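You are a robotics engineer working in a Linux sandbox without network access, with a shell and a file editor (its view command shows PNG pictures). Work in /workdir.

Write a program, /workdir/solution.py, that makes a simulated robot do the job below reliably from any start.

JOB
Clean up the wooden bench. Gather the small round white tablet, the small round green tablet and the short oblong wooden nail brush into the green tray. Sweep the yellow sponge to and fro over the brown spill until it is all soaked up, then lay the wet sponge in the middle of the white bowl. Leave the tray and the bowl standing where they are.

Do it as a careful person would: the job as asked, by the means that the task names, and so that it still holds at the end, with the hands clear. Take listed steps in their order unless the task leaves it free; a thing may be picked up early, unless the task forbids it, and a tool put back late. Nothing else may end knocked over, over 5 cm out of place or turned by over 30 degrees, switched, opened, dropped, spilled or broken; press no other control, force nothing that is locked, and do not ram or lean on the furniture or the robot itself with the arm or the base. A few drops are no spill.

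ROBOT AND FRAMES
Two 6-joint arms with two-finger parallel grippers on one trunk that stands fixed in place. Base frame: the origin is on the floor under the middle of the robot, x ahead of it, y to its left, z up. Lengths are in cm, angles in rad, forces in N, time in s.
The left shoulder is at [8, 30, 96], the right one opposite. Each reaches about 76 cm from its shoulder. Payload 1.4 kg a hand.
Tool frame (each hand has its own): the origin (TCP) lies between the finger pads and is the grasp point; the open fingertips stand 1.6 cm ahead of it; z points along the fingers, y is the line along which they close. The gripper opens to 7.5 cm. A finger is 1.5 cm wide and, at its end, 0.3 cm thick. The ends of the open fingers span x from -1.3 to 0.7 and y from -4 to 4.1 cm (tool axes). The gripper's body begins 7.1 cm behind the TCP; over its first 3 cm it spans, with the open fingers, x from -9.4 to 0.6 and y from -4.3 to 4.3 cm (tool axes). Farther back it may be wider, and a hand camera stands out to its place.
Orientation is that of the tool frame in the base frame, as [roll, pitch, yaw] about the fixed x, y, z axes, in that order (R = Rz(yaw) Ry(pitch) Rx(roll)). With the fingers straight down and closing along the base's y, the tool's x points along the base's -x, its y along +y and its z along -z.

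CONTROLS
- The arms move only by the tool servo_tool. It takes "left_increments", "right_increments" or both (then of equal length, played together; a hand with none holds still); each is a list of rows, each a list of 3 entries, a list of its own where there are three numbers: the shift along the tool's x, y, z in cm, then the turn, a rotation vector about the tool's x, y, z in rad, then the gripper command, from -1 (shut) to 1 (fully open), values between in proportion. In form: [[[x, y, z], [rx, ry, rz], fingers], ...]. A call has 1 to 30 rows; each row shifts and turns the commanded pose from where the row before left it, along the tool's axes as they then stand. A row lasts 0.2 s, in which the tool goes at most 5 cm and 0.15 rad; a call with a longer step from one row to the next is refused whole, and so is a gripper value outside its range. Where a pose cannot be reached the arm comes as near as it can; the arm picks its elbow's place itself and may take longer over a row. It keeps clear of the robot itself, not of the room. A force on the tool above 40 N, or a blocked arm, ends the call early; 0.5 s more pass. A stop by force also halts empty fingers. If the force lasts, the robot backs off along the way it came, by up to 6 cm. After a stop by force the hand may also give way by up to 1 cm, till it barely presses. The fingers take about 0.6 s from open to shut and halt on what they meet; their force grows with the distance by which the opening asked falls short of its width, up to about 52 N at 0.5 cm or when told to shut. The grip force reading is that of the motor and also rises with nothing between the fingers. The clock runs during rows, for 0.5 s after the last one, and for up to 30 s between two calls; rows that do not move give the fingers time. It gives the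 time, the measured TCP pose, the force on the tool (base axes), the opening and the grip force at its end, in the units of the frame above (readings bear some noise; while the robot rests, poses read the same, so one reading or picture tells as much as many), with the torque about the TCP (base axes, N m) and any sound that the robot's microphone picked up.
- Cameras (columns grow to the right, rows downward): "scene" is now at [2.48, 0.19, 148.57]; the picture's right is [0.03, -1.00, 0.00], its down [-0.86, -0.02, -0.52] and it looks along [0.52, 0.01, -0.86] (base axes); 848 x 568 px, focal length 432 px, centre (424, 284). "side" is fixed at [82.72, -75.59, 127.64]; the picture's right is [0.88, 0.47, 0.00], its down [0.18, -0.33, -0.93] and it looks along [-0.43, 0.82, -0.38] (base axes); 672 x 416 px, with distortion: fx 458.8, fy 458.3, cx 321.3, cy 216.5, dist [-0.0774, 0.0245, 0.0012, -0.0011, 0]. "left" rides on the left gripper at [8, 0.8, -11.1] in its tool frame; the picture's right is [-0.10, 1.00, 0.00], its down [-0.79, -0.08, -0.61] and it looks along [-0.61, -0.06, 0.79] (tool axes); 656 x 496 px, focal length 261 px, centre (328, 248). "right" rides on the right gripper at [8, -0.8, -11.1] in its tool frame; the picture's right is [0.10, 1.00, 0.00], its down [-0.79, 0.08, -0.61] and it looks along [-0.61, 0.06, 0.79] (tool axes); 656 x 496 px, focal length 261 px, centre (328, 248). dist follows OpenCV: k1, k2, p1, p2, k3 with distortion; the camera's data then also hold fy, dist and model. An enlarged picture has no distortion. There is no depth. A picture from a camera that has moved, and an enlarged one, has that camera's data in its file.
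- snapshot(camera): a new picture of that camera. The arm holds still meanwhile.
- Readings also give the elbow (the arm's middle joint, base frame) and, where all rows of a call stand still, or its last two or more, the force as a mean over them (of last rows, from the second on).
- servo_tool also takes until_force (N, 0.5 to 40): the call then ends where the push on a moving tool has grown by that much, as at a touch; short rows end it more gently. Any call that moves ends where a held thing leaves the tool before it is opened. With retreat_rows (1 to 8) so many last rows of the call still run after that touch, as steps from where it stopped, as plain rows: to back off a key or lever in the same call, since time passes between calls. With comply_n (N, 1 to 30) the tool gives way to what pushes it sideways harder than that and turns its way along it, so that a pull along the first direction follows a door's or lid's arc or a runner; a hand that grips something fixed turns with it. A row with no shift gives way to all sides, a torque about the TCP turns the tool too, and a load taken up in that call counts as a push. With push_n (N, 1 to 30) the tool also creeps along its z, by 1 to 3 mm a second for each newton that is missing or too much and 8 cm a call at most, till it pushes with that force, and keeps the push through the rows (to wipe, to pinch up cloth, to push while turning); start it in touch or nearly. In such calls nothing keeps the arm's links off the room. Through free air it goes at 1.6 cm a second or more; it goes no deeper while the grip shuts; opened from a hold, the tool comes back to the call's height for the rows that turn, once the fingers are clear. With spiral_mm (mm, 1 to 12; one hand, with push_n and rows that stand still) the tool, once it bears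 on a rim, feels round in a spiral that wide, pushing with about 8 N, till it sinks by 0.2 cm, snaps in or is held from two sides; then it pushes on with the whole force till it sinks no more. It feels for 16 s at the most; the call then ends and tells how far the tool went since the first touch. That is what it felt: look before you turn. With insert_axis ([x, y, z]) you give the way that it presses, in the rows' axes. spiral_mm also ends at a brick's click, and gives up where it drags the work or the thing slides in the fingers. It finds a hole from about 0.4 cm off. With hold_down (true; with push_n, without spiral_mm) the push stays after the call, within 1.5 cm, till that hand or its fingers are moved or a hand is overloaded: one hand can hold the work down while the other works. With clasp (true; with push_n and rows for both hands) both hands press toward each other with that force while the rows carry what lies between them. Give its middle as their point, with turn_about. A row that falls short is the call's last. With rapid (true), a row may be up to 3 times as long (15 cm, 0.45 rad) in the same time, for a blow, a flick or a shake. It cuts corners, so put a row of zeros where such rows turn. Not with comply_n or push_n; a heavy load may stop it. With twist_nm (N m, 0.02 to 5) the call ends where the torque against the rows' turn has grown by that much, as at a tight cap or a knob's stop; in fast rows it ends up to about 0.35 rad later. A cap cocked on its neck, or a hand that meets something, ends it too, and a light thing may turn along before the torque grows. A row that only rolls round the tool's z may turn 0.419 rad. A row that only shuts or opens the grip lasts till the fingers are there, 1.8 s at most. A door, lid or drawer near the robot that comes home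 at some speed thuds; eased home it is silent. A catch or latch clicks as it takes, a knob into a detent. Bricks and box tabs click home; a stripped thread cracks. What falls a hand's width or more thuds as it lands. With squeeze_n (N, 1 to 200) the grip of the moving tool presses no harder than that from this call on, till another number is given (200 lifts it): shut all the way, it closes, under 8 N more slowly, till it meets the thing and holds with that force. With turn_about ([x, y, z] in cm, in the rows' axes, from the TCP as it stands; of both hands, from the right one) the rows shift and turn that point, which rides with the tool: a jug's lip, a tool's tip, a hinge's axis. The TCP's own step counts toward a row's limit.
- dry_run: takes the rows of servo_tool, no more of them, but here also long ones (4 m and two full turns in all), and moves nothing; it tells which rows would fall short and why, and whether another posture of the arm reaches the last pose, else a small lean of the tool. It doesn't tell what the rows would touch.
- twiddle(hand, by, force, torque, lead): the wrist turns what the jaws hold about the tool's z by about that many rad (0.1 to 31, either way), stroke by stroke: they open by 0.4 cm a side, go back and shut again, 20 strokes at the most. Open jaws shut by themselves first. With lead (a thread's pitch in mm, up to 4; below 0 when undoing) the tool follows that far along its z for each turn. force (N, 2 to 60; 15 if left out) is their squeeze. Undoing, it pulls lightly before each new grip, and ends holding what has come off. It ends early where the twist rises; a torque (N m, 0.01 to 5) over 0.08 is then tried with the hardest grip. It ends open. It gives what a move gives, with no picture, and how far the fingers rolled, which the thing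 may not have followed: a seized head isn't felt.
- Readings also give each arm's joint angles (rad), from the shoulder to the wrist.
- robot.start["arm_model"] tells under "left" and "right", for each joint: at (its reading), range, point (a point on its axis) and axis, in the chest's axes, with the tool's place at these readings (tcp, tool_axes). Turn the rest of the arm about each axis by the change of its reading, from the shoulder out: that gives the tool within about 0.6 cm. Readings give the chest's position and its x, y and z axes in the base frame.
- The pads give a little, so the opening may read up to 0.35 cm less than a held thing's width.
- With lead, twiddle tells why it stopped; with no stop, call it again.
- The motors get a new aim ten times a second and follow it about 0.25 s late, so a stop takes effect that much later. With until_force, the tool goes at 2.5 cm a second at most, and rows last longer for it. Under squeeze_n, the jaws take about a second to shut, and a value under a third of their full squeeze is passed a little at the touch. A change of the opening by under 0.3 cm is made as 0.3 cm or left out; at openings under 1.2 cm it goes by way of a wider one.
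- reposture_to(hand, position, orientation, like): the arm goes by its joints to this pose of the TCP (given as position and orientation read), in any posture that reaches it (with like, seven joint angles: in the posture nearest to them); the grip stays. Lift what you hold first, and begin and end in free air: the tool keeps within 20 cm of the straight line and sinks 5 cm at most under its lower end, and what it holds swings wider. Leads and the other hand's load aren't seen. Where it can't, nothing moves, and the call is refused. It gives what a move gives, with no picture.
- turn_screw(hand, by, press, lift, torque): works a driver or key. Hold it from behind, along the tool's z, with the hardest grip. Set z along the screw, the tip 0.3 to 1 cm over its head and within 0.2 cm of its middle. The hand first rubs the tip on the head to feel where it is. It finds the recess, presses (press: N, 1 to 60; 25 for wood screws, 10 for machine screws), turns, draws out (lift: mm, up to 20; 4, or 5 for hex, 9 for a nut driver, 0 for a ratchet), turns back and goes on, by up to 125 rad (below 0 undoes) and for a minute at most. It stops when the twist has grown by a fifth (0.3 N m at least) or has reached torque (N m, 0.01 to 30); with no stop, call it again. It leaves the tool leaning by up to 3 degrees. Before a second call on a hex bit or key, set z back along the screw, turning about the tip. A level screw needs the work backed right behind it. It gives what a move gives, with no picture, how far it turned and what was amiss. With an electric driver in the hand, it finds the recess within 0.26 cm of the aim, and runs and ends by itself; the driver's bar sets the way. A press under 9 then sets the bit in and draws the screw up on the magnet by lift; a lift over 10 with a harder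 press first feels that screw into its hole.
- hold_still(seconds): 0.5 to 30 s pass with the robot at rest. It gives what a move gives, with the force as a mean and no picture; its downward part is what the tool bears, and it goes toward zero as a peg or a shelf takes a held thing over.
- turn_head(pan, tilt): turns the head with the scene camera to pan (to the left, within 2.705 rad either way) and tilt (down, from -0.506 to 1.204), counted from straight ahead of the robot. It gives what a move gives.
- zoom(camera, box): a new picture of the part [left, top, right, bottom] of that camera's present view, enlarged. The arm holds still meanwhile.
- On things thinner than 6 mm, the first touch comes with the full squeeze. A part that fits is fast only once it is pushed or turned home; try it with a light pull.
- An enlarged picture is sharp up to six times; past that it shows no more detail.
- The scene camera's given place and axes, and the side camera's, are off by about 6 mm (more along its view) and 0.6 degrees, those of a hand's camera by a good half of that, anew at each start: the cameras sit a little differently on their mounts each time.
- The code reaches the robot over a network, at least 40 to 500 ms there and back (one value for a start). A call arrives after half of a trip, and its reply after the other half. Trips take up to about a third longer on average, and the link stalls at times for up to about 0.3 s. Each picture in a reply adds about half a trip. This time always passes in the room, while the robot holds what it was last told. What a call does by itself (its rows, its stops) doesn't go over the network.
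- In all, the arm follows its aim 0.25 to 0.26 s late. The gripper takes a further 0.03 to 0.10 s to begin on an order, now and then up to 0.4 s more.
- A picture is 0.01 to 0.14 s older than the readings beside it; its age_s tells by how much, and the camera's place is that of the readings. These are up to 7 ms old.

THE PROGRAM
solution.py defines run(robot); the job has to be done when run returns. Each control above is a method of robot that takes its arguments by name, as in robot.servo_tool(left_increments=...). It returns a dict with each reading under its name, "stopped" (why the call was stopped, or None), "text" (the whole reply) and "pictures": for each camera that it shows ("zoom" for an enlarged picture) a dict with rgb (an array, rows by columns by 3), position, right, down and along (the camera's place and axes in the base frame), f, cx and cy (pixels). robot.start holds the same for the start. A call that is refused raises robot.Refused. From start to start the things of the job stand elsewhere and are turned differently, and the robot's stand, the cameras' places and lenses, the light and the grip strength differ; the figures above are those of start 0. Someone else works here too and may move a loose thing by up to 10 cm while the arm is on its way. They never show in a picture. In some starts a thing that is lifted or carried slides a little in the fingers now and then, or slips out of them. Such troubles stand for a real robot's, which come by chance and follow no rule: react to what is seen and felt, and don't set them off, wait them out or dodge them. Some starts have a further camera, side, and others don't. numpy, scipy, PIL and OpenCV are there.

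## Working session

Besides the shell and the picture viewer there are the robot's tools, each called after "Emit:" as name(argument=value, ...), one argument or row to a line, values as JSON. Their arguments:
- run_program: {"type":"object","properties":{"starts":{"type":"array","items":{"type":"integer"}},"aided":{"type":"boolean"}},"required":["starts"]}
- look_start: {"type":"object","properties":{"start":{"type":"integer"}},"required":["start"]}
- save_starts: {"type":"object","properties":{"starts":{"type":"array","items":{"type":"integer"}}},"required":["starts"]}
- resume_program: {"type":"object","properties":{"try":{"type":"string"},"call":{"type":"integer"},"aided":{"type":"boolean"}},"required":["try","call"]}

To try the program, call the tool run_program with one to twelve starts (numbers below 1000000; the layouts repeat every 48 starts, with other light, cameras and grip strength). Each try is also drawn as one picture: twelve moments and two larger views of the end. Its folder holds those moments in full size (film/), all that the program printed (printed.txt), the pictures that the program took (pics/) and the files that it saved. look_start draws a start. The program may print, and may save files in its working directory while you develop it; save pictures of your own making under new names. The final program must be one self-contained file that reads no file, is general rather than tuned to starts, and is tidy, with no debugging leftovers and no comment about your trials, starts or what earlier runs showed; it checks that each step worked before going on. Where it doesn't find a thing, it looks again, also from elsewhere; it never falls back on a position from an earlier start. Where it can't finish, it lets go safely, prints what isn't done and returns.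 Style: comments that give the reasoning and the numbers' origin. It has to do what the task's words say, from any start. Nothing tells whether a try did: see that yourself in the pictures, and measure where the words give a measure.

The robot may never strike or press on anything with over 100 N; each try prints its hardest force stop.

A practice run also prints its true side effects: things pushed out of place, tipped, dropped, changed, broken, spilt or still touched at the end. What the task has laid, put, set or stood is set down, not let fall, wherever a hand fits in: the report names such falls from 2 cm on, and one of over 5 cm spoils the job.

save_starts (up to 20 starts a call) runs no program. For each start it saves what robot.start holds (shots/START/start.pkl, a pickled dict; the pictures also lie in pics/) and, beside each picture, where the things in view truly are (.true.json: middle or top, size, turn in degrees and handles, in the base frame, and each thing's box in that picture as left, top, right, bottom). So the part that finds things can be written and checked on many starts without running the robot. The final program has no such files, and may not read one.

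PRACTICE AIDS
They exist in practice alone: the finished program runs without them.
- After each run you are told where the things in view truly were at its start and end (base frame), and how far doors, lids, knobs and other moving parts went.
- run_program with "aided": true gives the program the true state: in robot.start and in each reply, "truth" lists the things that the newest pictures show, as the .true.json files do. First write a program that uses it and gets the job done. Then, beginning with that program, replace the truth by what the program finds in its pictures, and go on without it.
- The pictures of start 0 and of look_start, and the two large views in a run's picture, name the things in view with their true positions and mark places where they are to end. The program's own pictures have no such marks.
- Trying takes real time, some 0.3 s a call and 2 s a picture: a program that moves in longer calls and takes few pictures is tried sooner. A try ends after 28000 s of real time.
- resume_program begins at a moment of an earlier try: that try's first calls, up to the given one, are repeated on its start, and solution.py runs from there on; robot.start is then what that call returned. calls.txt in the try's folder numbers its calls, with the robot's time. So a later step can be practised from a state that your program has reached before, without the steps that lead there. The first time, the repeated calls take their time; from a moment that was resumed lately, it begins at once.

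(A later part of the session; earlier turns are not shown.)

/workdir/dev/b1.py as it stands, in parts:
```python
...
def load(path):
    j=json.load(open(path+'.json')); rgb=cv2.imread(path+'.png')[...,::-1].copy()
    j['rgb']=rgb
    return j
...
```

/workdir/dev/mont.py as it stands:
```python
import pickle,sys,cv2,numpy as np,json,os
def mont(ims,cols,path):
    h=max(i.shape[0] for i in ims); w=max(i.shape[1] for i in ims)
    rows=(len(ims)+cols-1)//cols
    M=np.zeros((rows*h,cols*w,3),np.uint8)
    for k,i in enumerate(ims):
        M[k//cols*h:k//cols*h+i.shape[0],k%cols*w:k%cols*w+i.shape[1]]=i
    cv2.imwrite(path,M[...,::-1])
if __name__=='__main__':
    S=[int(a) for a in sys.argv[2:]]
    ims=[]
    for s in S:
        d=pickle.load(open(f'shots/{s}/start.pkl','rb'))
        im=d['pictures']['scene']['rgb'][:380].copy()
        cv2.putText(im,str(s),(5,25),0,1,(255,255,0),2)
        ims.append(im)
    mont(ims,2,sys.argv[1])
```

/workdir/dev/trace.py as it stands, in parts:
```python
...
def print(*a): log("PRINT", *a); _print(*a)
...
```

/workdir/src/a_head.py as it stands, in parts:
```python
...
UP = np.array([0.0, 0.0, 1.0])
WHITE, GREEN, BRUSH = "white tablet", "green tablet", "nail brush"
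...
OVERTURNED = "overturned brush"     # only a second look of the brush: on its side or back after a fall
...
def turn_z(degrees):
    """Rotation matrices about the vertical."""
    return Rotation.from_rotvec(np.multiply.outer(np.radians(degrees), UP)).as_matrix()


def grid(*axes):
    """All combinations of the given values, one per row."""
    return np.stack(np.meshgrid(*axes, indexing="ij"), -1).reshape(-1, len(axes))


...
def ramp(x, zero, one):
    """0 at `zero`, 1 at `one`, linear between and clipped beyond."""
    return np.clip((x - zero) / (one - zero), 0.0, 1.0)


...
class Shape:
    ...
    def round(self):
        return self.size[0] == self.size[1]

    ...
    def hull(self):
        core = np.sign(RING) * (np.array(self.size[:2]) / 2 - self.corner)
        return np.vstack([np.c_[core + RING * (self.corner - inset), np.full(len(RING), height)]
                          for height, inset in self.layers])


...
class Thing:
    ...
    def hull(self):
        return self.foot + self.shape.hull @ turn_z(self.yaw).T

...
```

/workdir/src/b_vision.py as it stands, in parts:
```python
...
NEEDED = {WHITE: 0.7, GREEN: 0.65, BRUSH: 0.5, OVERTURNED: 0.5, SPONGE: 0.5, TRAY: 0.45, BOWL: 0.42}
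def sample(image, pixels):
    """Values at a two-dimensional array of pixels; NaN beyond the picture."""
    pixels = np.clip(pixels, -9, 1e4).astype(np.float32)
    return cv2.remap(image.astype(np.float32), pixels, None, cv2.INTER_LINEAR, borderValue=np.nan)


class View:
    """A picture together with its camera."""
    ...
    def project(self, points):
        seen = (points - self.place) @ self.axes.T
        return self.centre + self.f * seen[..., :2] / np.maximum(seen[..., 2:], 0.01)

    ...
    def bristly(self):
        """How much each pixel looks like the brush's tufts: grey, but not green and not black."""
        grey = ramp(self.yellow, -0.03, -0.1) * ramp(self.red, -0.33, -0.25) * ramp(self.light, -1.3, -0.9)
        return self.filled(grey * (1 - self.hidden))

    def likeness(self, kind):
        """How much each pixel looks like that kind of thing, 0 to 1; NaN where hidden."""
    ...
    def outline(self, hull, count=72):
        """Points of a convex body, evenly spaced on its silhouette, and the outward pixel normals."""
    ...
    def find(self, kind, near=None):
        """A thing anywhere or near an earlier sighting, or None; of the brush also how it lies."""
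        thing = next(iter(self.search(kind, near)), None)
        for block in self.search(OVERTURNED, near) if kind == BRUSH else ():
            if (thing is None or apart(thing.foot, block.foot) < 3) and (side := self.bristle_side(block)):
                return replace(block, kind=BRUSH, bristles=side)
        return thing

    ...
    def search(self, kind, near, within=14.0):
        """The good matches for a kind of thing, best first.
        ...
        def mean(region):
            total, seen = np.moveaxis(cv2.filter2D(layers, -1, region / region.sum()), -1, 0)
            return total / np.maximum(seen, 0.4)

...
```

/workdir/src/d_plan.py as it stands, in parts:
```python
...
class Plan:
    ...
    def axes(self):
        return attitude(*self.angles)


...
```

```bash
cd /workdir && cat src/c_arm.py src/d_plan.py
```

```text
# ------------------------------------------------------------------ the arms

CLEAR_Z = BENCH_Z + 9.0         # pinch height at which an empty hand clears the 6 cm tray


def attitude(heading, lean, cant=0.0):
    """Tool axes from angles in degrees.

    At (0, 0, 0) the fingers point down, close along y, and the camera is on the
    robot's side. `heading` turns that about the vertical, `lean` swings the
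    fingertips away from the camera's side, `cant` tilts the line of closing.
    """
    angles = np.stack(np.broadcast_arrays(heading, np.negative(lean), cant), -1)
    return Rotation.from_euler("ZYX", angles, degrees=True).as_matrix() @ np.diag([-1.0, 1.0, -1.0])


def angles_of(axes):
    """The heading, lean and cant of tool axes."""
    return Rotation.from_matrix(axes @ np.diag([-1.0, 1.0, -1.0])).as_euler("ZYX", degrees=True) * [1, -1, 1]


class Kinematics:
    """Closed-form model of one arm, for the pinch point, built from the robot's own arm model.

    The arm is a base yaw, three parallel pitch joints, and a swing and a roll
    whose axes meet in a wrist point that lies in the arm's plane.
    """

    def __init__(self, model, chest):
        real = [i for i, axis in enumerate(model["axis"]) if np.linalg.norm(axis) > 0.5]
        self.at = np.array(model["at"])[real]
        self.limits = np.array(model["range"])[real]
        self.points = p = np.array(model["point"])[real] + chest
        axes = np.array(model["axis"])[real]
        self.axes = axes / np.linalg.norm(axes, axis=1, keepdims=True)
        self.tool = Rotation.from_matrix(np.array(model["tool_axes"]).T).as_matrix()
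        self.pinch = np.array(model["tcp"]) + chest + self.tool @ PINCH
        wrist = p[5] + self.axes[5] * ((p[4] - p[5]) @ self.axes[5])
        self.wrist = self.tool.T @ (wrist - self.pinch)
        self.base = p[0, :2]
        self.shoulder = np.linalg.norm(p[1, :2] - self.base)
        self.links = [np.linalg.norm(v) for v in (p[2] - p[1], p[3] - p[2], wrist - p[3])]
        # Each joint's sense and zero follow from nudging it in the forward model.
        rest = self._geometric(self.pinch, self.tool)[0]
        nudged = self._geometric(*self.forward(self.at + 0.05 * np.eye(6)))[0]
        self.sense = np.sign(np.diag(nudged) - rest)
        self.zero = self.at - self.sense * rest

    def forward(self, joints):
        """Poses for rows of joint angles."""
        turn, shift = np.eye(3), np.zeros(3)
        for point, axis, angle in zip(self.points, self.axes, (joints - self.at).T):
            step = Rotation.from_rotvec(np.outer(angle, axis)).as_matrix()
            shift = shift + (turn @ (point - step @ point)[..., None])[..., 0]
            turn = turn @ step
        return turn @ self.pinch + shift, turn @ self.tool

    def _geometric(self, point, axes):
        upper, fore, hand = self.links
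        wrist = point + axes @ self.wrist
        dx, dy = wrist[..., 0] - self.base[0], wrist[..., 1] - self.base[1]
        yaw = np.arctan2(dy, dx)
        c, s = np.cos(yaw), np.sin(yaw)
        x, z = axes[..., 0], axes[..., 2]
        pitch = np.arctan2(c * z[..., 0] + s * z[..., 1], -z[..., 2])
        swing = np.arcsin(np.clip(c * z[..., 1] - s * z[..., 0], -1, 1))
        unrolled = np.stack([-c * np.cos(pitch), -s * np.cos(pitch), -np.sin(pitch)], -1)
        roll = np.arctan2((np.cross(unrolled, x) * z).sum(-1), (unrolled * x).sum(-1))
        out = np.hypot(dx, dy) - self.shoulder - hand * np.sin(pitch)
        up = wrist[..., 2] - self.points[1, 2] + hand * np.cos(pitch)
        span = np.hypot(out, up)
        bend = np.arccos(np.clip((span**2 - upper**2 - fore**2) / (2 * upper * fore), -1, 1))
        rise = np.arctan2(up, out) + np.arctan2(fore * np.sin(bend), upper + fore * np.cos(bend))
        angles = [yaw, rise, bend, pitch - rise + bend - np.pi / 2, swing, roll]
        return np.stack(angles, -1), upper + fore - span

    def inverse(self, point, axes):
        return self.zero + self.sense * self._geometric(point, axes)[0]

    def margin(self, point, axes):
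        """Reach to spare in cm; a joint's room counts 15 cm a radian, the hand's length."""
        angles, slack = self._geometric(point, axes)
        joints = self.zero + self.sense * angles
        room = np.minimum(joints - self.limits[:, 0], self.limits[:, 1] - joints).min(-1)
        return np.minimum(slack, 15 * room)

    def bearing(self, point):
        """Direction from the arm's base to points, degrees."""
        return np.degrees(np.arctan2(point[..., 1] - self.base[1], point[..., 0] - self.base[0]))

    def eased(self, point, axes):
        """The axes, leaned outward as little as it takes to reach the point.

        The reach shrinks with height, and leaning the hand makes up for it.
        """
        across = turn_z(self.bearing(point + axes @ self.wrist)) @ [0.0, -1.0, 0.0]
        extra = np.radians(np.arange(0, 40, 0.5))
        options = Rotation.from_rotvec(np.outer(extra, across)).as_matrix() @ axes
        return options[np.argmax(np.minimum(self.margin(point, options), 0.35) - 0.01 * extra)]


def hand_spheres(opening):
    """The hand as spheres (x, y, z, radius) about the pinch point, from the gripper's measures."""
    spheres = [(8.7, 0, -12, 1.7), (4.5, 0, -12, 1.0),              # camera and its stalk
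               (-4.4, 0, -9, 4.5), (-4.4, 0, -14, 3.3), (-8.3, 0, -18, 4.0)]    # body and wrist
    for side in (-1, 1):
        spheres += [(x, side * (opening / 2 + y), z, radius) for x, y, z, radius in (
            (-0.1, 0.1, 1.0, 0.5), (-0.8, 0.3, -1.3, 1.0), (-0.6, 0.6, -3.8, 1.2),
            (-3.3, 0.6, -3.8, 1.4), (-0.8, 1.0, -6.5, 1.5), (-7.0, 1.0, -6.5, 2.2))]
    spheres = np.array(spheres, float)
    return spheres[:, :3] - PINCH, spheres[:, 3]


def crowding(points, axes, opening, obstacles):
    """By how much the hand, at these poses, lacks the room it should have (0: it has it).

    A part needs 0.7 cm plus a tenth of its distance from the fingertips, since
    the hand's true attitude is off by up to 6 degrees.
    """
    centres, radii = hand_spheres(opening)
    lever = np.linalg.norm(centres[:, [0, 2]], axis=1)
    placed = points[:, None] + centres @ axes.transpose(0, 2, 1)
    rooms = [np.where(lever > 6, placed[..., 2] - BENCH_Z, np.inf)]     # the fingers may touch down
    rooms += [thing.distance(placed) for thing in obstacles]
    return sum(np.maximum(0.7 + 0.1 * lever + radii - room, 0).max(1) for room in rooms)


class Arm:
    """One arm. It keeps the commanded pose (`aim`) apart from the measured one.

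    Joint friction lets the hand trail its aim by a centimetre or more, against
    the last direction of travel, and a centimetre of aim beyond a contact
    presses with only about 5 N.
    """

    def __init__(self, robot, side):
        self.robot, self.side = robot, side
        self.outward = 1 if side == "left" else -1
        self.model = Kinematics(robot.start["arm_model"][side], np.array(robot.start["chest position"]))
        self._read(robot.start)
        self.aim, self.aim_axes = self.point, self.axes
        self.astray = False     # whether the robot's own commanded pose may differ from the aim
        self.grip = 1.0
        self.camera = HandCamera(robot.start["pictures"][side], self.point, self.axes, self.opening)

    def _read(self, reply):
        self.axes = Rotation.from_euler("xyz", reply[self.side + "_orientation"]).as_matrix()
        self.point = np.array(reply[self.side + "_position"]) + self.axes @ PINCH
        self.opening, self.joints = reply[self.side + "_gripper_width"], reply[self.side + "_joint angles"]

    @property
    def lag(self):
        return self.point - self.aim

    def look(self, empty=True):
        picture = self.robot.snapshot(camera=self.side)["pictures"][self.side]
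        return self.camera.view(picture, self.opening, empty)

    def _play(self, points, axes, **options):
        """Send one row per pose. A call that ends early or falls short leaves the aim where the hand is."""
        for first in range(0, len(points), 30):
            rows, aim, aim_axes = [], self.aim, self.aim_axes
            for point, turned in zip(points[first:first + 30], axes[first:first + 30]):
                shift = (point - turned @ PINCH) - (aim - aim_axes @ PINCH)
                turn = Rotation.from_matrix(aim_axes.T @ turned).as_rotvec()
                rows.append([(aim_axes.T @ shift).tolist(), turn.tolist(), self.grip])
                aim, aim_axes = point, turned
            reply = self.robot.servo_tool(**{self.side + "_increments": rows}, **options)
            self._read(reply)
            if reply["stopped"] or "out of reach" in reply["text"]:
                self.aim, self.aim_axes, self.astray = self.point, self.axes, True
                raise Trouble(f"the {self.side} arm stopped short ({reply['stopped'] or 'out of reach'})")
            self.aim, self.aim_axes = aim, aim_axes
            if np.linalg.norm(self.lag) > 5:
                raise Trouble(f"something holds the {self.side} arm back")

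    def follow(self, points, axes, step=3.0):
        """Move along a finely sampled path at up to `step` cm a row, starting and ending gently."""
        points, axes = np.vstack([self.aim, points]), np.concatenate([[self.aim_axes], axes])
        turns = Rotation.from_matrix(axes[:-1].transpose(0, 2, 1) @ axes[1:]).as_rotvec()
        shifts = np.diff(points, axis=0)
        # A row may turn 0.15 rad; 0.13 leaves room for rounding.
        effort = np.maximum(np.linalg.norm(shifts, axis=1) / step, np.linalg.norm(turns, axis=1) / 0.13)
        along = np.r_[0, np.cumsum(effort + 1e-9)]
        count = int(np.ceil(along[-1])) + 1
        pace = np.r_[0.5, np.ones(count - 2), 0.5]
        at = np.interp(np.cumsum(pace) / pace.sum() * along[-1], along, np.arange(len(along)))
        index = np.minimum(at.astype(int), len(shifts) - 1)
        part = (at - index)[:, None]
        self._play(points[index] + part * shifts[index],
                   axes[index] @ Rotation.from_rotvec(part * turns[index]).as_matrix())

    def slide(self, point, axes=None, step=2.5):
        """Move the aim in a straight line, leaning only as far as the reach demands."""
        axes = self.aim_axes if axes is None else axes
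        part = np.linspace(0, 1, 9)[1:, None]
        points = self.aim + part * (point - self.aim)
        turn = Rotation.from_matrix(self.aim_axes.T @ axes).as_rotvec()
        turned = self.aim_axes @ Rotation.from_rotvec(part * turn).as_matrix()
        self.follow(points, np.array([self.model.eased(*pose) for pose in zip(points, turned)]), step)

    def settle(self, point, axes=None, within=0.2, step=2.0):
        """Bring the measured pinch point to a place, by aiming off against the lag.

        Coming from above it stops a little high rather than low, as a reversal
        would first have to cross the joints' dead band.
        """
        self.slide(np.r_[point[:2] - 0.5 * self.lag[:2], point[2]], axes, step)
        for _ in range(4):
            miss = point - self.point
            if self.lag[2] > 1.8:       # friction alone holds the hand up by 1.2 cm at most
                raise Trouble(f"something is under the {self.side} hand")
            if np.linalg.norm(miss[:2]) < within and abs(miss[2]) < 2 * within:
                return
            if abs(miss[2]) < within:
                miss[2] = 0
            self.slide(self.aim + miss, axes, step)

    def rise(self, height, axes=None):
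        """Go straight up until the hand really is that high."""
        for _ in range(2):
            if self.point[2] < height - 0.3:
                ahead = max(-self.lag[2], 0.8)      # going up, the hand trails at least this much
                self.slide(np.r_[self.aim[:2], height + ahead], axes)

    def travel(self, point, axes, floor):
        """Swing to a pose by the joints, which is always in reach, with the hand above `floor`."""
        start = self.model.inverse(self.aim, self.aim_axes)
        end = self.model.inverse(point, self.model.eased(point, axes))
        part = np.linspace(0, 1, 41)[:, None]
        centres, radii = hand_spheres(self.opening)
        for hump in np.arange(0, 0.4, 0.02):        # raise the shoulder mid-way where the path sags
            joints = start + part * (end - start)
            joints[:, 1] += self.model.sense[1] * hump * np.sin(np.pi * part[:, 0])
            points, turned = self.model.forward(joints)
            lowest = (points[:, 2:] + turned[:, 2] @ centres.T - radii).min(1)
            if lowest.min() > min(floor, lowest[0], lowest[-1]) - 0.2:
                break
        self.follow(points[1:], turned[1:], step=3.5)

    def touch_down(self, height, axes=None, deeper=1.6):
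        """Lower until something holds the hand up, expected with the pinch point at `height`.

        The force reading is mostly joint friction, so contact is told by the
        hand falling further behind its aim than it did in free air.
        """
        free = max(self.lag[2], 0.0)
        for target in np.arange(height - 0.6, height - deeper - 0.7, -0.5):
            self.slide(np.r_[self.aim[:2], target - free], axes, step=0.8)
            pressed = self.lag[2] - free
            if pressed > 0.55:
                self.slide(self.aim + (pressed - 0.1) * UP, axes)     # rest on it, don't press
                return True
        return False

    def set_grip(self, opening, rows=4, **options):
        self.grip = float(np.clip(2 * opening / FULL_OPENING - 1, -1, 1))
        self._play([self.aim] * rows, [self.aim_axes] * rows, **options)

    def park(self):
        """Beside the robot, clear of the bench and out of the head camera's view of it."""
        place = np.array([18.0, 52.0 * self.outward, CLEAR_Z + 2])
        if apart(self.aim, place) > 1:
            self.rise(CLEAR_Z)
            self.travel(place, attitude(60 * self.outward, 0), CLEAR_Z)
        if self.astray:     # rows are increments, so only an absolute move brings the two together again
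            self.astray = False
            self._read(self.robot.reposture_to(
                hand=self.side, position=(self.aim - self.aim_axes @ PINCH).tolist(),
                orientation=Rotation.from_matrix(self.aim_axes).as_euler("xyz").tolist(), like=self.joints))


# ------------------------------------------------------------------ planning

@dataclass(frozen=True)
class Hold:
    """How a kind of thing is gripped."""
    height: float       # of the pinch point over the thing's foot
    opening: float      # of the fingers on the way down: the thing's width and room to aim
    squeeze: float      # N
    widths: tuple       # openings that mean it is held; the pads give, the sponge squashes


TABLET_HOLD = Hold(0.8, 5.4, 20, (2.3, 3.5))
HOLDS = {
    WHITE: TABLET_HOLD,
    GREEN: TABLET_HOLD,
    BRUSH: Hold(1.9, 6.0, 25, (2.6, 4.4)),
    SPONGE: Hold(1.8, FULL_OPENING, 12, (1.5, 6.3)),
}


@dataclass(frozen=True)
class Plan:
    point: np.ndarray
    angles: np.ndarray      # heading, lean, cant
    cost: float

    @property
    def axes(self):
        return attitude(*self.angles)


def sight_room(arm, points, axes, thing, obstacles):
    """By how much, up to 2 cm, the line from the hand's camera to a thing clears the obstacles."""
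    camera = points + axes @ arm.camera.offset
    line = np.linspace(camera, thing.foot + thing.shape.size[2] / 2 * UP, 14)
    return np.min([np.full(line.shape[:-1], 2.0)] + [other.distance(line) for other in obstacles], (0, 1))


def best_pose(arm, points, angles, cost, opening, obstacles, watched=None):
    """The cheapest of the candidate poses once reach, room and view are counted, or None."""
    axes = attitude(*angles.T)
    # The aim lies up to a centimetre under the hand and the approach comes from above.
    margin = np.minimum(arm.model.margin(points - UP, axes), arm.model.margin(points + UP, axes))
    fits = np.flatnonzero(margin > 0.45)
    if not len(fits):
        return None
    points, angles, axes = points[fits], angles[fits], axes[fits]
    lack = crowding(points, axes, opening, obstacles)
    roll = arm.model.inverse(points, axes)[:, 5]
    cost = cost[fits] + 4 * lack + 0.6 * np.maximum(1.5 - margin[fits], 0) + 0.1 * roll**2
    if watched:
        cost += 1.5 * (2 - sight_room(arm, points, axes, watched, obstacles).clip(0))
    best = np.argmin(cost)
    return Plan(points[best], angles[best], cost[best])


def plan_grasp(arm, thing, obstacles, failed, least_lean=None):
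    """Choose the attitude for gripping a thing across its width, as upright as the reach allows.

    Attitudes that have `failed` cost extra, so that a retry comes in another way.
    """
    hold = HOLDS[thing.kind]
    headings = np.arange(-180, 180, 5) if thing.shape.round else [thing.yaw, thing.yaw + 180]
    angles = grid(headings, np.arange(-35, 53, 2.5), np.arange(-15, 16, 2.5))
    cost = (angles[:, 1] / 30) ** 2 + (angles[:, 2] / 7) ** 2
    if least_lean is not None:
        cost += (np.maximum(least_lean - angles[:, 1], 0) / 4) ** 2
    for plan in filter(None, failed):
        cost += 0.5 * ramp(np.linalg.norm((angles - plan.angles + 180) % 360 - 180, axis=1), 20, 0)
    points = np.tile(thing.foot + hold.height * UP, (len(angles), 1))
    return best_pose(arm, points, angles, cost, hold.opening, obstacles, thing)


def plan_put(arm, kind, grasp, spots, spot_cost, obstacles):
    """Choose one of the spots (places for the thing's foot) and an attitude for setting it down.

    The lean of the grasp is kept where there is room, so the thing lands flat.
    """
    shape, hold = SHAPES[kind], HOLDS[kind]
    options = grid(np.arange(len(spots)), np.arange(-180, 180, 15), np.arange(-20, 46, 5))
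    spot = options[:, 0].astype(int)
    angles = np.c_[options[:, 1:], np.full(len(options), grasp.angles[2])]
    # Off its level, the thing's lower end touches first and the rest drops that far.
    drop = shape.size[0] / 2 * np.abs(np.sin(np.radians(angles[:, 1] - grasp.angles[1])))
    cost = spot_cost[spot] + 2 * drop**2 + (angles[:, 1] / 40) ** 2
    # The thing itself, as discs along its length, wants 2 cm of free floor around it.
    half = (shape.size[0] - shape.size[1]) / 2 * turn_z(angles[:, 0])[..., 0]
    discs = spots[spot] + np.multiply.outer([-1, 0, 1], half)
    for thing in obstacles:
        gap = thing.distance(discs).min(0) - shape.size[1] / 2
        cost = cost + 3 * np.maximum(2.0 - gap, 0)
    points = spots[spot] + (hold.height + drop)[:, None] * UP
    return best_pose(arm, points, angles, cost, shape.size[1] + 1.5, obstacles)


def plan_roll(arm, brush, grasp, spots, obstacles):
    """Choose one of the spots and an attitude that tips the held brush over an edge, bristles downward.

    Its section is about square, so it balances at about 45 degrees; 65 leaves room
    for the hand's error and still keeps the gripper's body off the bench.
    """
    tipped = Rotation.from_rotvec(np.radians(65) * np.cross(UP, brush.bristles)).as_matrix() @ grasp.axes
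    options = grid(np.arange(len(spots)), np.arange(-180, 180, 10))
    points, axes = spots[options[:, 0]] + 2.4 * UP, turn_z(options[:, 1]) @ tipped      # half the diagonal up
    # The low-lying wrist, and the way that the hand backs out, need room too.
    behind = crowding(points - 8 * axes[..., 2] * [1, 1, 0], axes, HOLDS[BRUSH].opening, obstacles)
    cost = (apart(points, brush.foot) / 20) ** 2 + 4 * behind
    return best_pose(arm, points, angles_of(axes), cost, HOLDS[BRUSH].opening, obstacles)


def tray_spots(tray, kind, eye):
    """Places on the tray's floor, and what each costs.

    The tablets go toward its ends and the brush to the middle, where possible
    not behind the near wall as seen from the `eye`, so that they can be checked.
    """
    local = grid(np.arange(-7.5, 8, 1.5), np.arange(-4.5, 5, 1.5), [FLOOR[TRAY]])
    along = np.abs(local[:, 0]) - (0 if kind == BRUSH else 6.5)
    spots = tray.foot + local @ turn_z(tray.yaw).T
    at_rim = spots + (eye - spots) * (tray.shape.size[2] - 1) / (eye[2] - BENCH_Z)
    return spots, (along**2 + local[:, 1] ** 2) / 30 + 0.5 * np.maximum(tray.beyond(at_rim) + 2.5, 0)


def wipe_strokes(wet, yaw):
    """Places for the sponge's middle that take it to and fro over these points, in lanes.

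    It sweeps across its width, the way the fingers hold it best. Lanes and strokes
    overshoot the wet points by about 3 cm: the errors of camera and arm, and the lag.
    """
    turn = turn_z(yaw)
    low, high = (wet @ turn).min(0), (wet @ turn).max(0)
    middle = (low + high) / 2
    aside = max((high - low)[0] / 2 + 3 - SHAPES[SPONGE].size[0] / 2, 1.0)
    ends = [min(low[1] - 0.5, middle[1] - 3), max(high[1] + 1.0, middle[1] + 3)]
    return np.array([[middle[0] + lane * aside, end, BENCH_Z]
                     for lane in (0, 1, -1, 0) for end in 2 * ends + ends[:1]]) @ turn.T


def wiping_lean(arm, wet, yaw):
    """The least lean with which the arm reaches all its strokes, with a centimetre to spare."""
    strokes = wipe_strokes(wet, yaw) + HOLDS[SPONGE].height * UP
    leans = np.arange(0, 46, 2.5)
    return next((lean for lean in leans if arm.model.margin(strokes, attitude(yaw, lean)).min() > 1), leans[-1])
```

```bash
cd /workdir && cat src/e_job.py
```

```text
# ------------------------------------------------------------------- the job

ATTEMPTS = 8            # at each thing, before it is left undone
MOVED = 4.5             # head and hand camera differ by up to 3.5 cm; more means that it was moved
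MIDDLE = 1.6            # the sponge counts as in the bowl's middle within this


@dataclass(frozen=True)
class Load:
    """What a hand holds, and the pose it was taken in."""
    arm: Arm
    kind: str
    grasp: Plan
    offset: np.ndarray      # to add to a place that the head sees, for this arm to get there


class Job:
    """Looks at the bench, does the next thing that is not yet done, and looks again."""

    def __init__(self, robot):
        self.robot = robot
        self.arms = Arm(robot, "left"), Arm(robot, "right")
        self.things = {}            # as of the last survey
        self.overview = None        # that survey's first view
        self.spill = None           # its points as first seen
        self.dry = False
        self.gathered = set()       # litter that lay right way up in the tray when last seen
        self.load = None
        self.tried = {kind: [] for kind in HOLDS}
        self.misses = dict.fromkeys([*THINGS, SPILL], 0)

    # Looking

    def head_view(self):
        return View(self.robot.snapshot(camera="scene")["pictures"]["scene"])

    def close_view(self, wide, area):
        """An enlargement of an area of the bench, given the head's present view."""
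        pixels = wide.project(grid(*area.T, [BENCH_Z]))
        size = np.array(wide.hidden.shape[::-1])
        box = np.r_[np.clip(pixels.min(0), 0, size - 40), np.clip(pixels.max(0), 40, size)]
        return View(self.robot.zoom(camera="scene", box=box.astype(int).tolist())["pictures"]["zoom"])

    def views(self):
        """Ever more searching looks: the whole bench, enlarged, sideways, then from the hands."""
        yield self.overview
        for y in (0, 35, -35):
            yield self.close_view(self.overview, np.array([[28, y - 30], [78, y + 30]]))
        for pan in (0.5, -0.5):
            self.robot.turn_head(pan=pan, tilt=1.05)
            yield self.head_view()
        for arm in self.arms:
            for x, y, heading in ((42, 50, -10), (46, 30, 0), (42, 4, 10), (40, 4, -50)):
                arm.travel(np.array([x, y * arm.outward, CLEAR_Z + 8]), attitude(heading * arm.outward, 15),
                           CLEAR_Z + 5)
                yield arm.look()
            arm.park()

    def home(self):
        """Both hands beside the robot, and the head facing the bench."""
        for arm in self.arms:
            arm.park()
        self.robot.turn_head(pan=0.05, tilt=0.9)

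    def survey(self):
        """Find everything afresh.

        Not searched for are things that two full searches have missed, and those
        last seen in the tray, where one may well hide another.
        """
        self.home()
        self.overview, self.things = self.head_view(), {}
        for view in self.views():
            for kind in THINGS:
                if kind not in self.things and (thing := view.find(kind)):
                    self.things[kind] = self.grounded(thing, view)
                if kind in FLOOR and kind in self.things and not view.on_hand:
                    view.hide_front(self.things[kind])
            if self.spill is None:
                self.spill = view.puddle()
            if all(self.misses[kind] >= 2 for kind in self.missing() - self.gathered):
                break
        for kind in self.missing():
            self.misses[kind] += 1
        if TRAY in self.things:
            self.gathered &= self.missing()
            self.gathered |= {kind for kind, thing in self.things.items()
                              if kind in LITTER and self.holds(TRAY, thing) and not thing.bristles}
        if view is not self.overview:
            self.home()

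    def missing(self):
        return {*THINGS, *[SPILL] * (self.spill is None)} - {*self.things}

    def grounded(self, thing, view):
        """The sighting at the height of what it lies on; the head's line of sight then shifts it."""
        floor = max([0.0] + [FLOOR[kind] for kind in FLOOR if thing.kind in HOLDS and self.holds(kind, thing)])
        thing = replace(thing, foot=np.r_[thing.foot[:2], BENCH_Z + floor])
        return view.fit(thing) if floor and not view.on_hand and not thing.bristles else thing

    def holds(self, container, thing):
        return thing is not None and container in self.things and self.things[container].covers(thing)

    def others(self, kind):
        """What the hand has to keep clear of. The bowl counts as solid, so not while the thing is in it."""
        skipped = (kind, BOWL) if self.holds(BOWL, self.things.get(kind)) else (kind,)
        return [thing for thing in self.things.values() if thing.kind not in skipped]

    def hand_by(self, container):
        return self.arms[int(self.things[container].foot[1] < 0)]

    def leftovers(self):
        """The points at and around the spill that are still wet."""
        area = np.array([self.spill.min(0) - 4, self.spill.max(0) + 4])[:, :2]
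        view = self.close_view(self.overview, area + [[-3], [3]])
        for thing in self.others(SPONGE):
            view.hide(thing.hull())
        return view.drops(area)

    # Taking and setting down

    def sight(self, view, expected):
        """The thing in a hand's view; if it is not about where expected, start over."""
        thing = view.find(expected.kind, expected)
        if thing is None or apart(thing.foot, expected.foot) > MOVED:
            raise Trouble(f"the {expected.kind} is not where it was")
        turned = 0 if thing.shape.round else (thing.yaw - expected.yaw + 90) % 180 - 90
        if abs(turned) > 20:
            raise Trouble(f"the {expected.kind} has been turned")
        return replace(thing, yaw=expected.yaw + turned)

    def check_neighbours(self, view, thing):
        """Start over if a loose thing has been moved near; up to 2 cm is the cameras' own difference."""
        shift = thing.foot - self.things[thing.kind].foot
        for other in self.others(thing.kind):
            seen = other.kind in HOLDS and other.kind not in self.gathered and view.find(other.kind, other)
            if seen and apart(seen.foot, thing.foot) < 12 and apart(seen.foot - shift, other.foot) > 3:
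                raise Trouble(f"the {other.kind} has been moved")

    def check_hold(self):
        low, high = HOLDS[self.load.kind].widths
        if not low < self.load.arm.opening < high:
            raise Trouble(f"the {self.load.kind} is not in the fingers")

    def pick(self, arm, thing, plan):
        """Close in on a thing in stages, aiming anew at each, grip it, and return the last sighting.

        A thing that will be hidden from the camera low down is sighted once, from
        as little to the side as shows it, and taken on that.
        """
        kind, hold, first_yaw = thing.kind, HOLDS[thing.kind], thing.yaw
        self.tried[kind].append(plan)
        blind = sight_room(arm, plan.point, plan.axes, thing, self.others(kind)) < 1.2
        vantages = np.r_[plan.point[:2], CLEAR_Z] + np.outer([0, -4, 4, -8, 8, -12], [0, arm.outward, 0])
        best = np.argmax(sight_room(arm, vantages, plan.axes, thing, self.others(kind)))
        arm.set_grip(hold.opening, rows=0)
        arm.travel(vantages[best], plan.axes, CLEAR_Z)
        for stage in range(1 if blind else 2):
            view = arm.look()
            thing = self.sight(view, thing)
            if stage == 0:
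                self.check_neighbours(view, thing)
            axes = turn_z(thing.yaw - first_yaw) @ plan.axes
            if apart(arm.point, thing.foot) > 3:
                arm.slide(np.r_[thing.foot[:2], arm.aim[2]], axes)
            arm.settle(thing.foot + (thing.shape.size[2] + 2.2) * UP, axes)    # tips 1.6 cm over it
        if not thing.shape.round:
            arm.settle(thing.foot + hold.height * UP, axes, step=1.0)
            # While the fingers shut the hand creeps toward its aim, so that must not lie off in height.
            arm.slide(np.r_[arm.aim[:2], thing.foot[2] + hold.height], axes)
        elif blind:
            arm.touch_down(thing.foot[2] + hold.height, axes)
        else:
            self.straddle(arm, thing, axes)
        # Of the difference between the two cameras, about two thirds holds for other places too.
        offset = (thing.foot - plan.point) * [0.7, 0.7, 0]
        self.load = Load(arm, kind, replace(plan, point=arm.point, angles=angles_of(arm.axes)), offset)
        arm.set_grip(0, rows=5, squeeze_n=hold.squeeze)
        self.check_hold()
        return thing

    def straddle(self, arm, tablet, axes):
        """Stand the fingertips on the bench beside a tablet, with its middle between the pads."""
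        for _ in range(3):
            arm.touch_down(tablet.foot[2] + TABLET_HOLD.height, axes)
            tablet = self.sight(arm.look(), tablet)
            along, across, high = (arm.point - tablet.foot) @ turn_z(angles_of(arm.axes)[0])
            # The pads are 1.4 cm wide, and the tips have to be lower than the tablet's top.
            if abs(along) < 0.55 and abs(across) < 1.0 and high < 1.6:
                return
            arm.rise(tablet.foot[2] + 3.0, axes)
            arm.settle(tablet.foot + 3.0 * UP, axes)
        raise Trouble(f"the fingers do not get down beside the {tablet.kind}")

    def carry(self, plan):
        """Lift the load till it clears the tray by 2.5 cm, and swing it over a planned pose."""
        arm, height = self.load.arm, CLEAR_Z - 0.5 + HOLDS[self.load.kind].height
        arm.rise(height)
        self.check_hold()
        arm.travel(np.r_[plan.point[:2], height + 0.5], plan.axes, CLEAR_Z - 0.5)
        self.check_hold()

    def set_down(self, point, axes, back_out=False):
        """Lower the load until it is borne, then open just enough and go straight up.

        With a finger under the load, the hand first has to `back_out` along the fingers.
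        """
        arm, shape = self.load.arm, SHAPES[self.load.kind]
        arm.settle(np.r_[point[:2], arm.point[2]], axes, within=0.5)
        arm.settle(point + 2.2 * UP, axes, within=0.4)
        if not arm.touch_down(point[2] + 0.7, axes, deeper=3.0):
            raise Trouble(f"nothing bears the {self.load.kind}")
        self.load = None
        arm.set_grip(shape.size[1] + 1.3)
        if back_out:
            arm.slide(arm.aim - 5 * axes[:, 2], step=1.0)
        arm.rise(CLEAR_Z)

    def let_go(self):
        """After trouble: put back what is still held where it was taken, and clear the hands."""
        if self.load:
            arm, grasp = self.load.arm, self.load.grasp
            try:
                self.check_hold()
                if apart(arm.point, grasp.point) > 3:
                    self.carry(grasp)
                self.set_down(grasp.point, grasp.axes)
            except Trouble:
                self.load = None
                arm.set_grip(HOLDS[SPONGE].opening)
        for arm in self.arms:
            arm.rise(CLEAR_Z)

    # The steps

    def best_grasp(self, kind, obstacles):
        """Cost, arm and plan for taking litter. The hand across from the tray costs a second trip."""
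        options = [(np.inf, None, None)]
        for arm in self.arms:
            if plan := plan_grasp(arm, self.things[kind], obstacles, self.tried[kind]):
                options.append((plan.cost + 4 * (arm is not self.hand_by(TRAY)), arm, plan))
        return min(options, key=lambda option: option[0])

    def gather(self, kind, later):
        """Into the tray; if that hand reaches it badly, the other first brings it nearer.

        Where litter that is to be gathered `later` is in the hand's way, that goes first.
        An overturned brush is first rolled upright, for as long as there are attempts left.
        """
        thing, tray, others, near = self.things[kind], self.things[TRAY], self.others(kind), self.hand_by(TRAY)
        cost, arm, plan = self.best_grasp(kind, others)
        for first in later:
            if self.best_grasp(kind, [other for other in others if other.kind != first])[0] < cost - 1.5:
                return self.gather(first, later[later.index(first) + 1:])
        if plan is None:
            self.tried[kind].append(None)
            raise Trouble(f"the {kind} is out of reach")
        thing = self.pick(arm, thing, plan)
        if thing.bristles and len(self.tried[kind]) < ATTEMPTS:
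            return self.roll(thing)
        for _ in range(3):
            if arm is near:
                spots, cost = tray_spots(tray, kind, self.overview.place)
            else:
                spots = self.overview.bare_spots(thing.shape.size[0] / 2 + 2.5)
                cost = (apart(spots, np.r_[near.model.base, 0]) / 25) ** 2
            plan = plan_put(arm, kind, self.load.grasp, spots, cost, others)
            if plan is None:
                break
            plan = replace(plan, point=plan.point + self.load.offset)
            self.carry(plan)
            # The arm hides part of the tray now, so failing to see it is no sign that it moved.
            seen = self.head_view().find(TRAY, tray)
            if seen is None or apart(seen.foot, tray.foot) < 2:
                return self.set_down(plan.point, plan.axes)
            tray = self.things[TRAY] = seen
            others = self.others(kind)
        raise Trouble(f"no place to set the {kind} down")

    def roll(self, brush):
        """Give the held, overturned brush a quarter turn toward upright, on a bare part of the bench."""
        plan = plan_roll(self.load.arm, brush, self.load.grasp, self.overview.bare_spots(6.5), self.others(BRUSH))
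        if plan is None:
            raise Trouble("there is no room to turn the brush over")
        self.carry(plan)
        self.set_down(plan.point + self.load.offset, plan.axes, back_out=True)

    def wipe(self, wet, press):
        """Sweep the held sponge to and fro over the wet points, aiming `press` cm into the bench."""
        arm, grasp = self.load.arm, self.load.grasp
        yaw = arm.model.bearing(wet.mean(0)) / 2        # half-way between the arm's line and square on
        axes = attitude(yaw, *grasp.angles[1:])
        strokes = wipe_strokes(wet, yaw)
        # Shorten the strokes that would take the sponge to within 1.5 cm of another thing.
        for _ in range(20):
            for stroke in strokes:
                hull = Thing(SPONGE, stroke, yaw).hull()
                if any(thing.beyond(hull).min() < 1.5 for thing in self.others(SPONGE)):
                    stroke += 0.1 * (wet.mean(0) - stroke)
        strokes += self.load.offset
        height = BENCH_Z + HOLDS[SPONGE].height
        if apart(arm.point, strokes[0]) > 9 or self.holds(BOWL, self.things[SPONGE]):
            self.carry(replace(grasp, point=strokes[0], angles=angles_of(axes)))
        else:
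            arm.rise(grasp.point[2] + 2)
        arm.settle(np.r_[strokes[0, :2], height + 3], axes, within=0.5)
        if not arm.touch_down(height + 1, axes, deeper=3.5):
            raise Trouble("the sponge does not meet the bench")
        level = arm.point[2] - press
        corners = np.vstack([arm.aim, strokes + (level - BENCH_Z) * UP])
        points = np.vstack([np.linspace(a, b, 6)[1:] for a, b in zip(corners, corners[1:])])
        arm.follow(points, np.array([arm.model.eased(point, axes) for point in points]), step=2.0)
        self.check_hold()
        arm.rise(height + 3)

    def wipe_and_stow(self):
        """Wipe until the bench shows no liquid, then lay the sponge in the middle of the bowl."""
        sponge, bowl, others = self.things[SPONGE], self.things[BOWL], self.others(SPONGE)
        arm = self.hand_by(BOWL)
        wet = np.vstack([self.spill, self.leftovers()])     # with the splashes around it
        lean = wiping_lean(arm, wet, arm.model.bearing(wet.mean(0)) / 2)
        plan = plan_grasp(arm, sponge, others, self.tried[SPONGE], lean)
        if plan is None:
            self.tried[SPONGE].append(None)
            raise Trouble("the sponge is out of reach")
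        self.pick(arm, sponge, plan)
        others = [thing for thing in others if thing.kind != BOWL]
        put = plan_put(arm, SPONGE, self.load.grasp, bowl.foot[None] + FLOOR[BOWL] * UP, np.zeros(1), others)
        if put is None:
            raise Trouble("the bowl is out of reach")
        put = replace(put, point=put.point + self.load.offset)
        for press in (0.8, 1.2, 1.6, 2.0):
            if not self.dry:
                self.wipe(wet, press)
            self.carry(put)         # which also takes the hand out of the head's view of the spill
            wet = self.leftovers()
            self.dry = not len(wet)
            if self.dry:
                break
        for _ in range(2):
            # Both as the hand sees them, since the sponge may have shifted in the fingers.
            view = arm.look(empty=False)
            held = view.fit(Thing(SPONGE, arm.point - HOLDS[SPONGE].height * UP, angles_of(arm.axes)[0]))
            view.hide(held.hull())
            bowl = view.find(BOWL, bowl)
            if bowl is None:
                raise Trouble("the bowl is not where it was")
            offset = arm.point - held.foot if held.match > 0.4 else HOLDS[SPONGE].height * UP
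            target = bowl.foot + FLOOR[BOWL] * UP + offset
            if apart(target, arm.point) < 3:
                break
            arm.settle(np.r_[target[:2], arm.point[2]], put.axes, within=0.5)
        self.set_down(target, put.axes)

    # Keeping track

    def undone(self):
        """What the last survey leaves to do: a description for each kind of thing concerned."""
        tasks = {kind: f"the {kind} is not in the tray, or is overturned" for kind in LITTER if kind not in self.gathered}
        sponge, bowl = self.things.get(SPONGE), self.things.get(BOWL)
        if not self.dry:
            tasks[SPONGE] = "the spill is not all soaked up"
        elif not sponge or not bowl or apart(sponge.foot, bowl.foot) > MIDDLE:
            tasks[SPONGE] = "the sponge is not in the middle of the bowl"
        return tasks

    def advance(self):
        """Survey the bench and do the next step; False when there is none that can be done."""
        self.survey()
        self.dry = self.dry and not len(self.leftovers())
        ready = []
        for kind in self.undone():
            missing = {kind, *((BOWL, SPILL) if kind == SPONGE else (TRAY,))} & self.missing()
            if not ready and any(self.misses[lost] < 2 for lost in missing):
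                return True
            if not missing and len(self.tried[kind]) < ATTEMPTS:
                ready.append(kind)
        if litter := [kind for kind in ready if kind in LITTER]:
            self.gather(litter[0], litter[1:])
        elif ready:
            self.wipe_and_stow()
        return bool(ready)


def run(robot):
    job = Job(robot)
    for _ in range(5 * ATTEMPTS):
        try:
            if not job.advance():
                break
        except (Trouble, robot.Refused) as trouble:
            print(f"Starting over, as {trouble}.")
            with suppress(Trouble, robot.Refused):
                job.let_go()
    for task in job.undone().values():
        print(f"Not done: {task}.")
```

```bash
cd /workdir && cat dev/b1.py && echo ------ && cat dev/b3.py && echo ----- && cat dev/rolltest.py && echo ----- && cat dev/trace.py && cat dev/sub.py
```

```text
import sys,json,cv2,numpy as np
sys.path.insert(0,'dev')
from mont import mont
exec(open('src/a_head.py').read()+open('src/b_vision.py').read())
def load(path):
    j=json.load(open(path+'.json')); rgb=cv2.imread(path+'.png')[...,::-1].copy()
    j['rgb']=rgb
    return j
if __name__=='__main__':
    d='runs/012_start63/pics/'
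    print(json.load(open(d+'121_zoom.json')))
------
import sys; sys.path.insert(0,'dev')
from b1 import *
np.set_printoptions(precision=2,suppress=True,linewidth=200)
def show(items):
  ims=[]
  for n,c,yaw in items:
    hand='left' in n or 'right' in n; r=7 if hand else 8
    p=load('runs/'+n); v=View(p,hand); c=np.array([*c,88.]); u=v.project(c); R=int(r*v.f/((c-v.place)@v.axes[2]))
    M=np.array([[115/R,0,115-u[0]*115/R],[0,115/R,115-u[1]*115/R]])
    crop=lambda a: cv2.warpAffine(a,M,(230,230),flags=cv2.INTER_NEAREST)
    g=lambda a,lo,hi: np.dstack([np.uint8(255*ramp(np.nan_to_num(a),lo,hi))]*3)
    near=Thing(BRUSH,c-2*UP,yaw) if hand else None
    t=v.find(BRUSH,near); b=v.search(OVERTURNED,near)
    im=crop(p['rgb']); prof=None
    if b:
        cv2.polylines(im,[np.int32(v.project(v.outline(b.hull())[0])@M[:,:2].T+M[:,2])],True,(255,0,255))
        top=grid(np.linspace(-3,3,13),np.arange(-2,2.1,.4),[3.1]).reshape(13,-1,3)
        prof=np.nan_to_num(sample(v.bristly(),v.project(b.foot+top@turn_z(b.yaw).T))).mean(0).round(1)
    print(n[-14:],t and (t.foot,np.round(t.bristles,1)),b and round(b.match,2),prof)
    ims+= [im,crop(g(v.bristly(),0,1)),crop(g(v.likeness(OVERTURNED),0,1))]
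  mont(ims,6,'dev/a.png')
if __name__=='__main__':
  d='013_start0/pics/'
  show([(d+'051_scene',(47.5,13.7),90),(d+'052_zoom',(47.5,13.7),90),(d+'055_left',(47.7,14.8),90),(d+'058_left',(47.7,14.8),90),(d+'112_scene',(46.7,8.7),144),(d+'083_scene',(48,3.7),164)])
-----
_job_run = run
def run(robot):
    """Practice: first turn the brush over (1 or 2 quarter turns), maybe put it into the tray so, then do the job."""
    job = Job(robot)
    seed = int(abs(robot.start["pictures"]["scene"]["position"][0]) * 1000)
    turns, into_tray = 1 + seed % 2, seed // 2 % 2
    print("turns", turns, "into tray", into_tray)
    done = 0
    for _ in range(8):
        try:
            job.survey()
            b = job.things[BRUSH]
            cost, arm, plan = job.best_grasp(BRUSH, job.others(BRUSH))
            job.tried[BRUSH].clear()
            if done == turns:
                if into_tray:
                    job.tried[BRUSH] += [None] * ATTEMPTS
                    job.gather(BRUSH, [])
                break
            brush = job.pick(arm, b, plan)
            job.roll(replace(brush, bristles=tuple(-np.array(brush.bristles)) if brush.bristles else tuple(turn_z(brush.yaw)[:, 1] * (1 if seed // 4 % 2 else -1))))
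            done += 1
        except Trouble as t:
            print("trouble", t); job.let_go()
    log("=========== JOB")
    job.tried[BRUSH].clear()
    globals()["Job"] = lambda robot: job
    _job_run(robot)
-----


# ---- development tracing (not part of the final program)
import functools, traceback
np.set_printoptions(precision=2, suppress=True, linewidth=200)
_log = open("log.txt", "w")
_print = print
def log(*a): _print(*a, file=_log, flush=True)
def print(*a): log("PRINT", *a); _print(*a)
def _f(x):
    if isinstance(x, Thing): return "%s%s yaw %.0f m %.2f" % (x.kind[:5], x.foot, x.yaw, x.match) + (" BRISTLES %s" % np.array(x.bristles) if x.bristles else "")
    if isinstance(x, Plan): return "plan%s %s cost %.2f" % (x.point, x.angles, x.cost)
    if isinstance(x, Arm): return x.side
    if isinstance(x, np.ndarray): return str(x) if x.size <= 3 else ("axes%s" % angles_of(x).round() if x.shape == (3, 3) else "array%s" % (x.shape,))
    if isinstance(x, float): return "%.2f" % x
    return str(x)[:30]
def _wrap(cls, name, indent, after=None):
    fn = getattr(cls, name)
    @functools.wraps(fn)
    def w(self, *a, **k):
        if cls is Job and after is None: log(indent + name, *map(_f, a))
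        r = fn(self, *a, **k)
        if after: log(indent + name, *map(_f, a), "->", _f(r), after(self))
        return r
    setattr(cls, name, w)
for n in ("gather", "pick", "carry", "set_down", "wipe", "wipe_and_stow", "let_go", "straddle", "roll"): _wrap(Job, n, "")
_wrap(Job, "survey", "", lambda s: "\n   " + "\n   ".join(map(_f, s.things.values())) + "\n   spill %s" % (None if s.spill is None else (len(s.spill), s.spill.min(0), s.spill.max(0)),))
_wrap(Job, "leftovers", "", lambda s: "")
_st = lambda s: "at %s lag %s ang %s w %.2f t %.0f" % (s.point, s.lag, angles_of(s.axes).round(), s.opening, _T[0])
for n in ("settle", "touch_down", "set_grip", "travel", "rise"): _wrap(Arm, n, "    ", _st)
_find = View.find
def _tf(self, kind, near=None, **k):
    r = _find(self, kind, near, **k)
    if near is not None or r is None: log("  find", kind, "hand" if self.on_hand else "head", "->", _f(r))
    return r
View.find = _tf
_T = [0]
_read = Arm._read
def _tr(self, reply): _T[0] = reply.get("time_s", 0); _read(self, reply)
Arm._read = _tr
_run = run
def run(robot):
    try: _run(robot)
    except Exception: log(traceback.format_exc()); raise
_read2 = Arm._read
def _tr2(self, reply):
    for l in reply.get("text", "").split("\n"):
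        if "out of reach" in l or "thud" in l or "sound" in l: log("TEXT", l)
    _read2(self, reply)
Arm._read = _tr2
def sub(path, old, new):
    s=open(path).read(); assert s.count(old)==1,(path,old,s.count(old)); open(path,'w').write(s.replace(old,new))
A,V,C,P,J=('src/%s.py'%n for n in ('a_head','b_vision','c_arm','d_plan','e_job'))
```

```bash
cd /workdir && cat > dev/b3.py <<'EOF'
import sys; sys.path.insert(0,'dev')
from b1 import *
np.set_printoptions(precision=2,suppress=True,linewidth=200)
def show(items,zoom=7):
  ims=[]
  for n,c,yaw in items:
    hand='left' in n or 'right' in n; r=zoom if hand else 8
    p=load('runs/'+n); v=View(p,hand); c=np.array([*c,88.]); u=v.project(c); R=int(r*v.f/((c-v.place)@v.axes[2]))
    M=np.array([[115/R,0,115-u[0]*115/R],[0,115/R,115-u[1]*115/R]])
    crop=lambda a: cv2.warpAffine(a,M,(230,230),flags=cv2.INTER_NEAREST)
    g=lambda a,lo,hi: np.dstack([np.uint8(255*ramp(np.nan_to_num(a),lo,hi))]*3)
    near=Thing(BRUSH,c-2*UP,yaw) if hand else None
    t=v.find(BRUSH,near); old=NEEDED[OVERTURNED]; NEEDED[OVERTURNED]=0.1; b=next(iter(v.search(OVERTURNED,near)),None); NEEDED[OVERTURNED]=old
    im=crop(p['rgb']); prof=None
    if b:
        cv2.polylines(im,[np.int32(v.project(v.outline(b.hull())[0])@M[:,:2].T+M[:,2])],True,(255,0,255))
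        top=grid(np.linspace(-3,3,13),np.arange(-2,2.1,.4),[3.1]).reshape(13,-1,3)
        prof=np.nan_to_num(sample(v.bristly(),v.project(b.foot+top@turn_z(b.yaw).T))).mean(0).round(1)
    print(n[-14:],t and (t.foot,np.round(t.bristles,1)),b and (b.foot,round(b.match,2)),prof)
    ims+= [im,crop(g(v.bristly(),0,1)),crop(g(v.likeness(OVERTURNED),0,1))]
  mont(ims,6,'dev/a.png')
if __name__=='__main__':
  d='014_start105/pics/'; e='014_start111/pics/'
  show([(d+n,(45,-19.6),90) for n in ('105_left','111_left','123_right','135_right')]+[(e+n,(53,5.4),129) for n in ('063_left','066_left','076_left','079_left')],9)
EOF
python dev/b3.py
```

```text
/pics/105_left (array([ 45.66, -21.1 ,  87.25]), array([ 1. ,  0.1, -0. ])) (array([ 45.66, -21.1 ,  87.25]), np.float64(0.51)) [0.  0.5 0.9 0.6 0.  0.  0.  0.  0.  0.  0. ]
/pics/111_left None (array([ 45.67, -21.38,  87.17]), np.float64(0.49)) [0.  0.5 0.8 0.4 0.  0.  0.  0.  0.  0.  0. ]
pics/123_right None (array([ 44.85, -21.83,  86.43]), np.float64(0.53)) [0.  0.4 0.7 0.  0.  0.  0.  0.  0.  0.  0.1]
pics/135_right None (array([ 44.75, -20.  ,  86.38]), np.float64(0.58)) [0.1 0.7 0.5 0.  0.  0.  0.  0.  0.  0.  0. ]
/pics/063_left (array([53.17,  5.75, 87.06]), array([ 0.8,  0.6, -0. ])) (array([53.17,  5.75, 87.06]), np.float64(0.56)) [0.  0.6 1.  1.  0.  0.  0.  0.  0.  0.  0. ]
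/pics/066_left None (array([53.49,  5.78, 86.6 ]), np.float64(0.5)) [0.  0.5 1.  1.  0.  0.  0.  0.  0.  0.  0. ]
/pics/076_left (array([53.25,  5.69, 86.88]), array([ 0.8,  0.6, -0. ])) (array([53.25,  5.69, 86.88]), np.float64(0.53)) [0.  0.8 1.  1.  0.  0.  0.  0.  0.  0.  0. ]
/pics/079_left None (array([53.51,  5.75, 86.39]), np.float64(0.44)) [0.  0.8 1.  0.9 0.2 0.  0.  0.  0.  0.  0. ]
```

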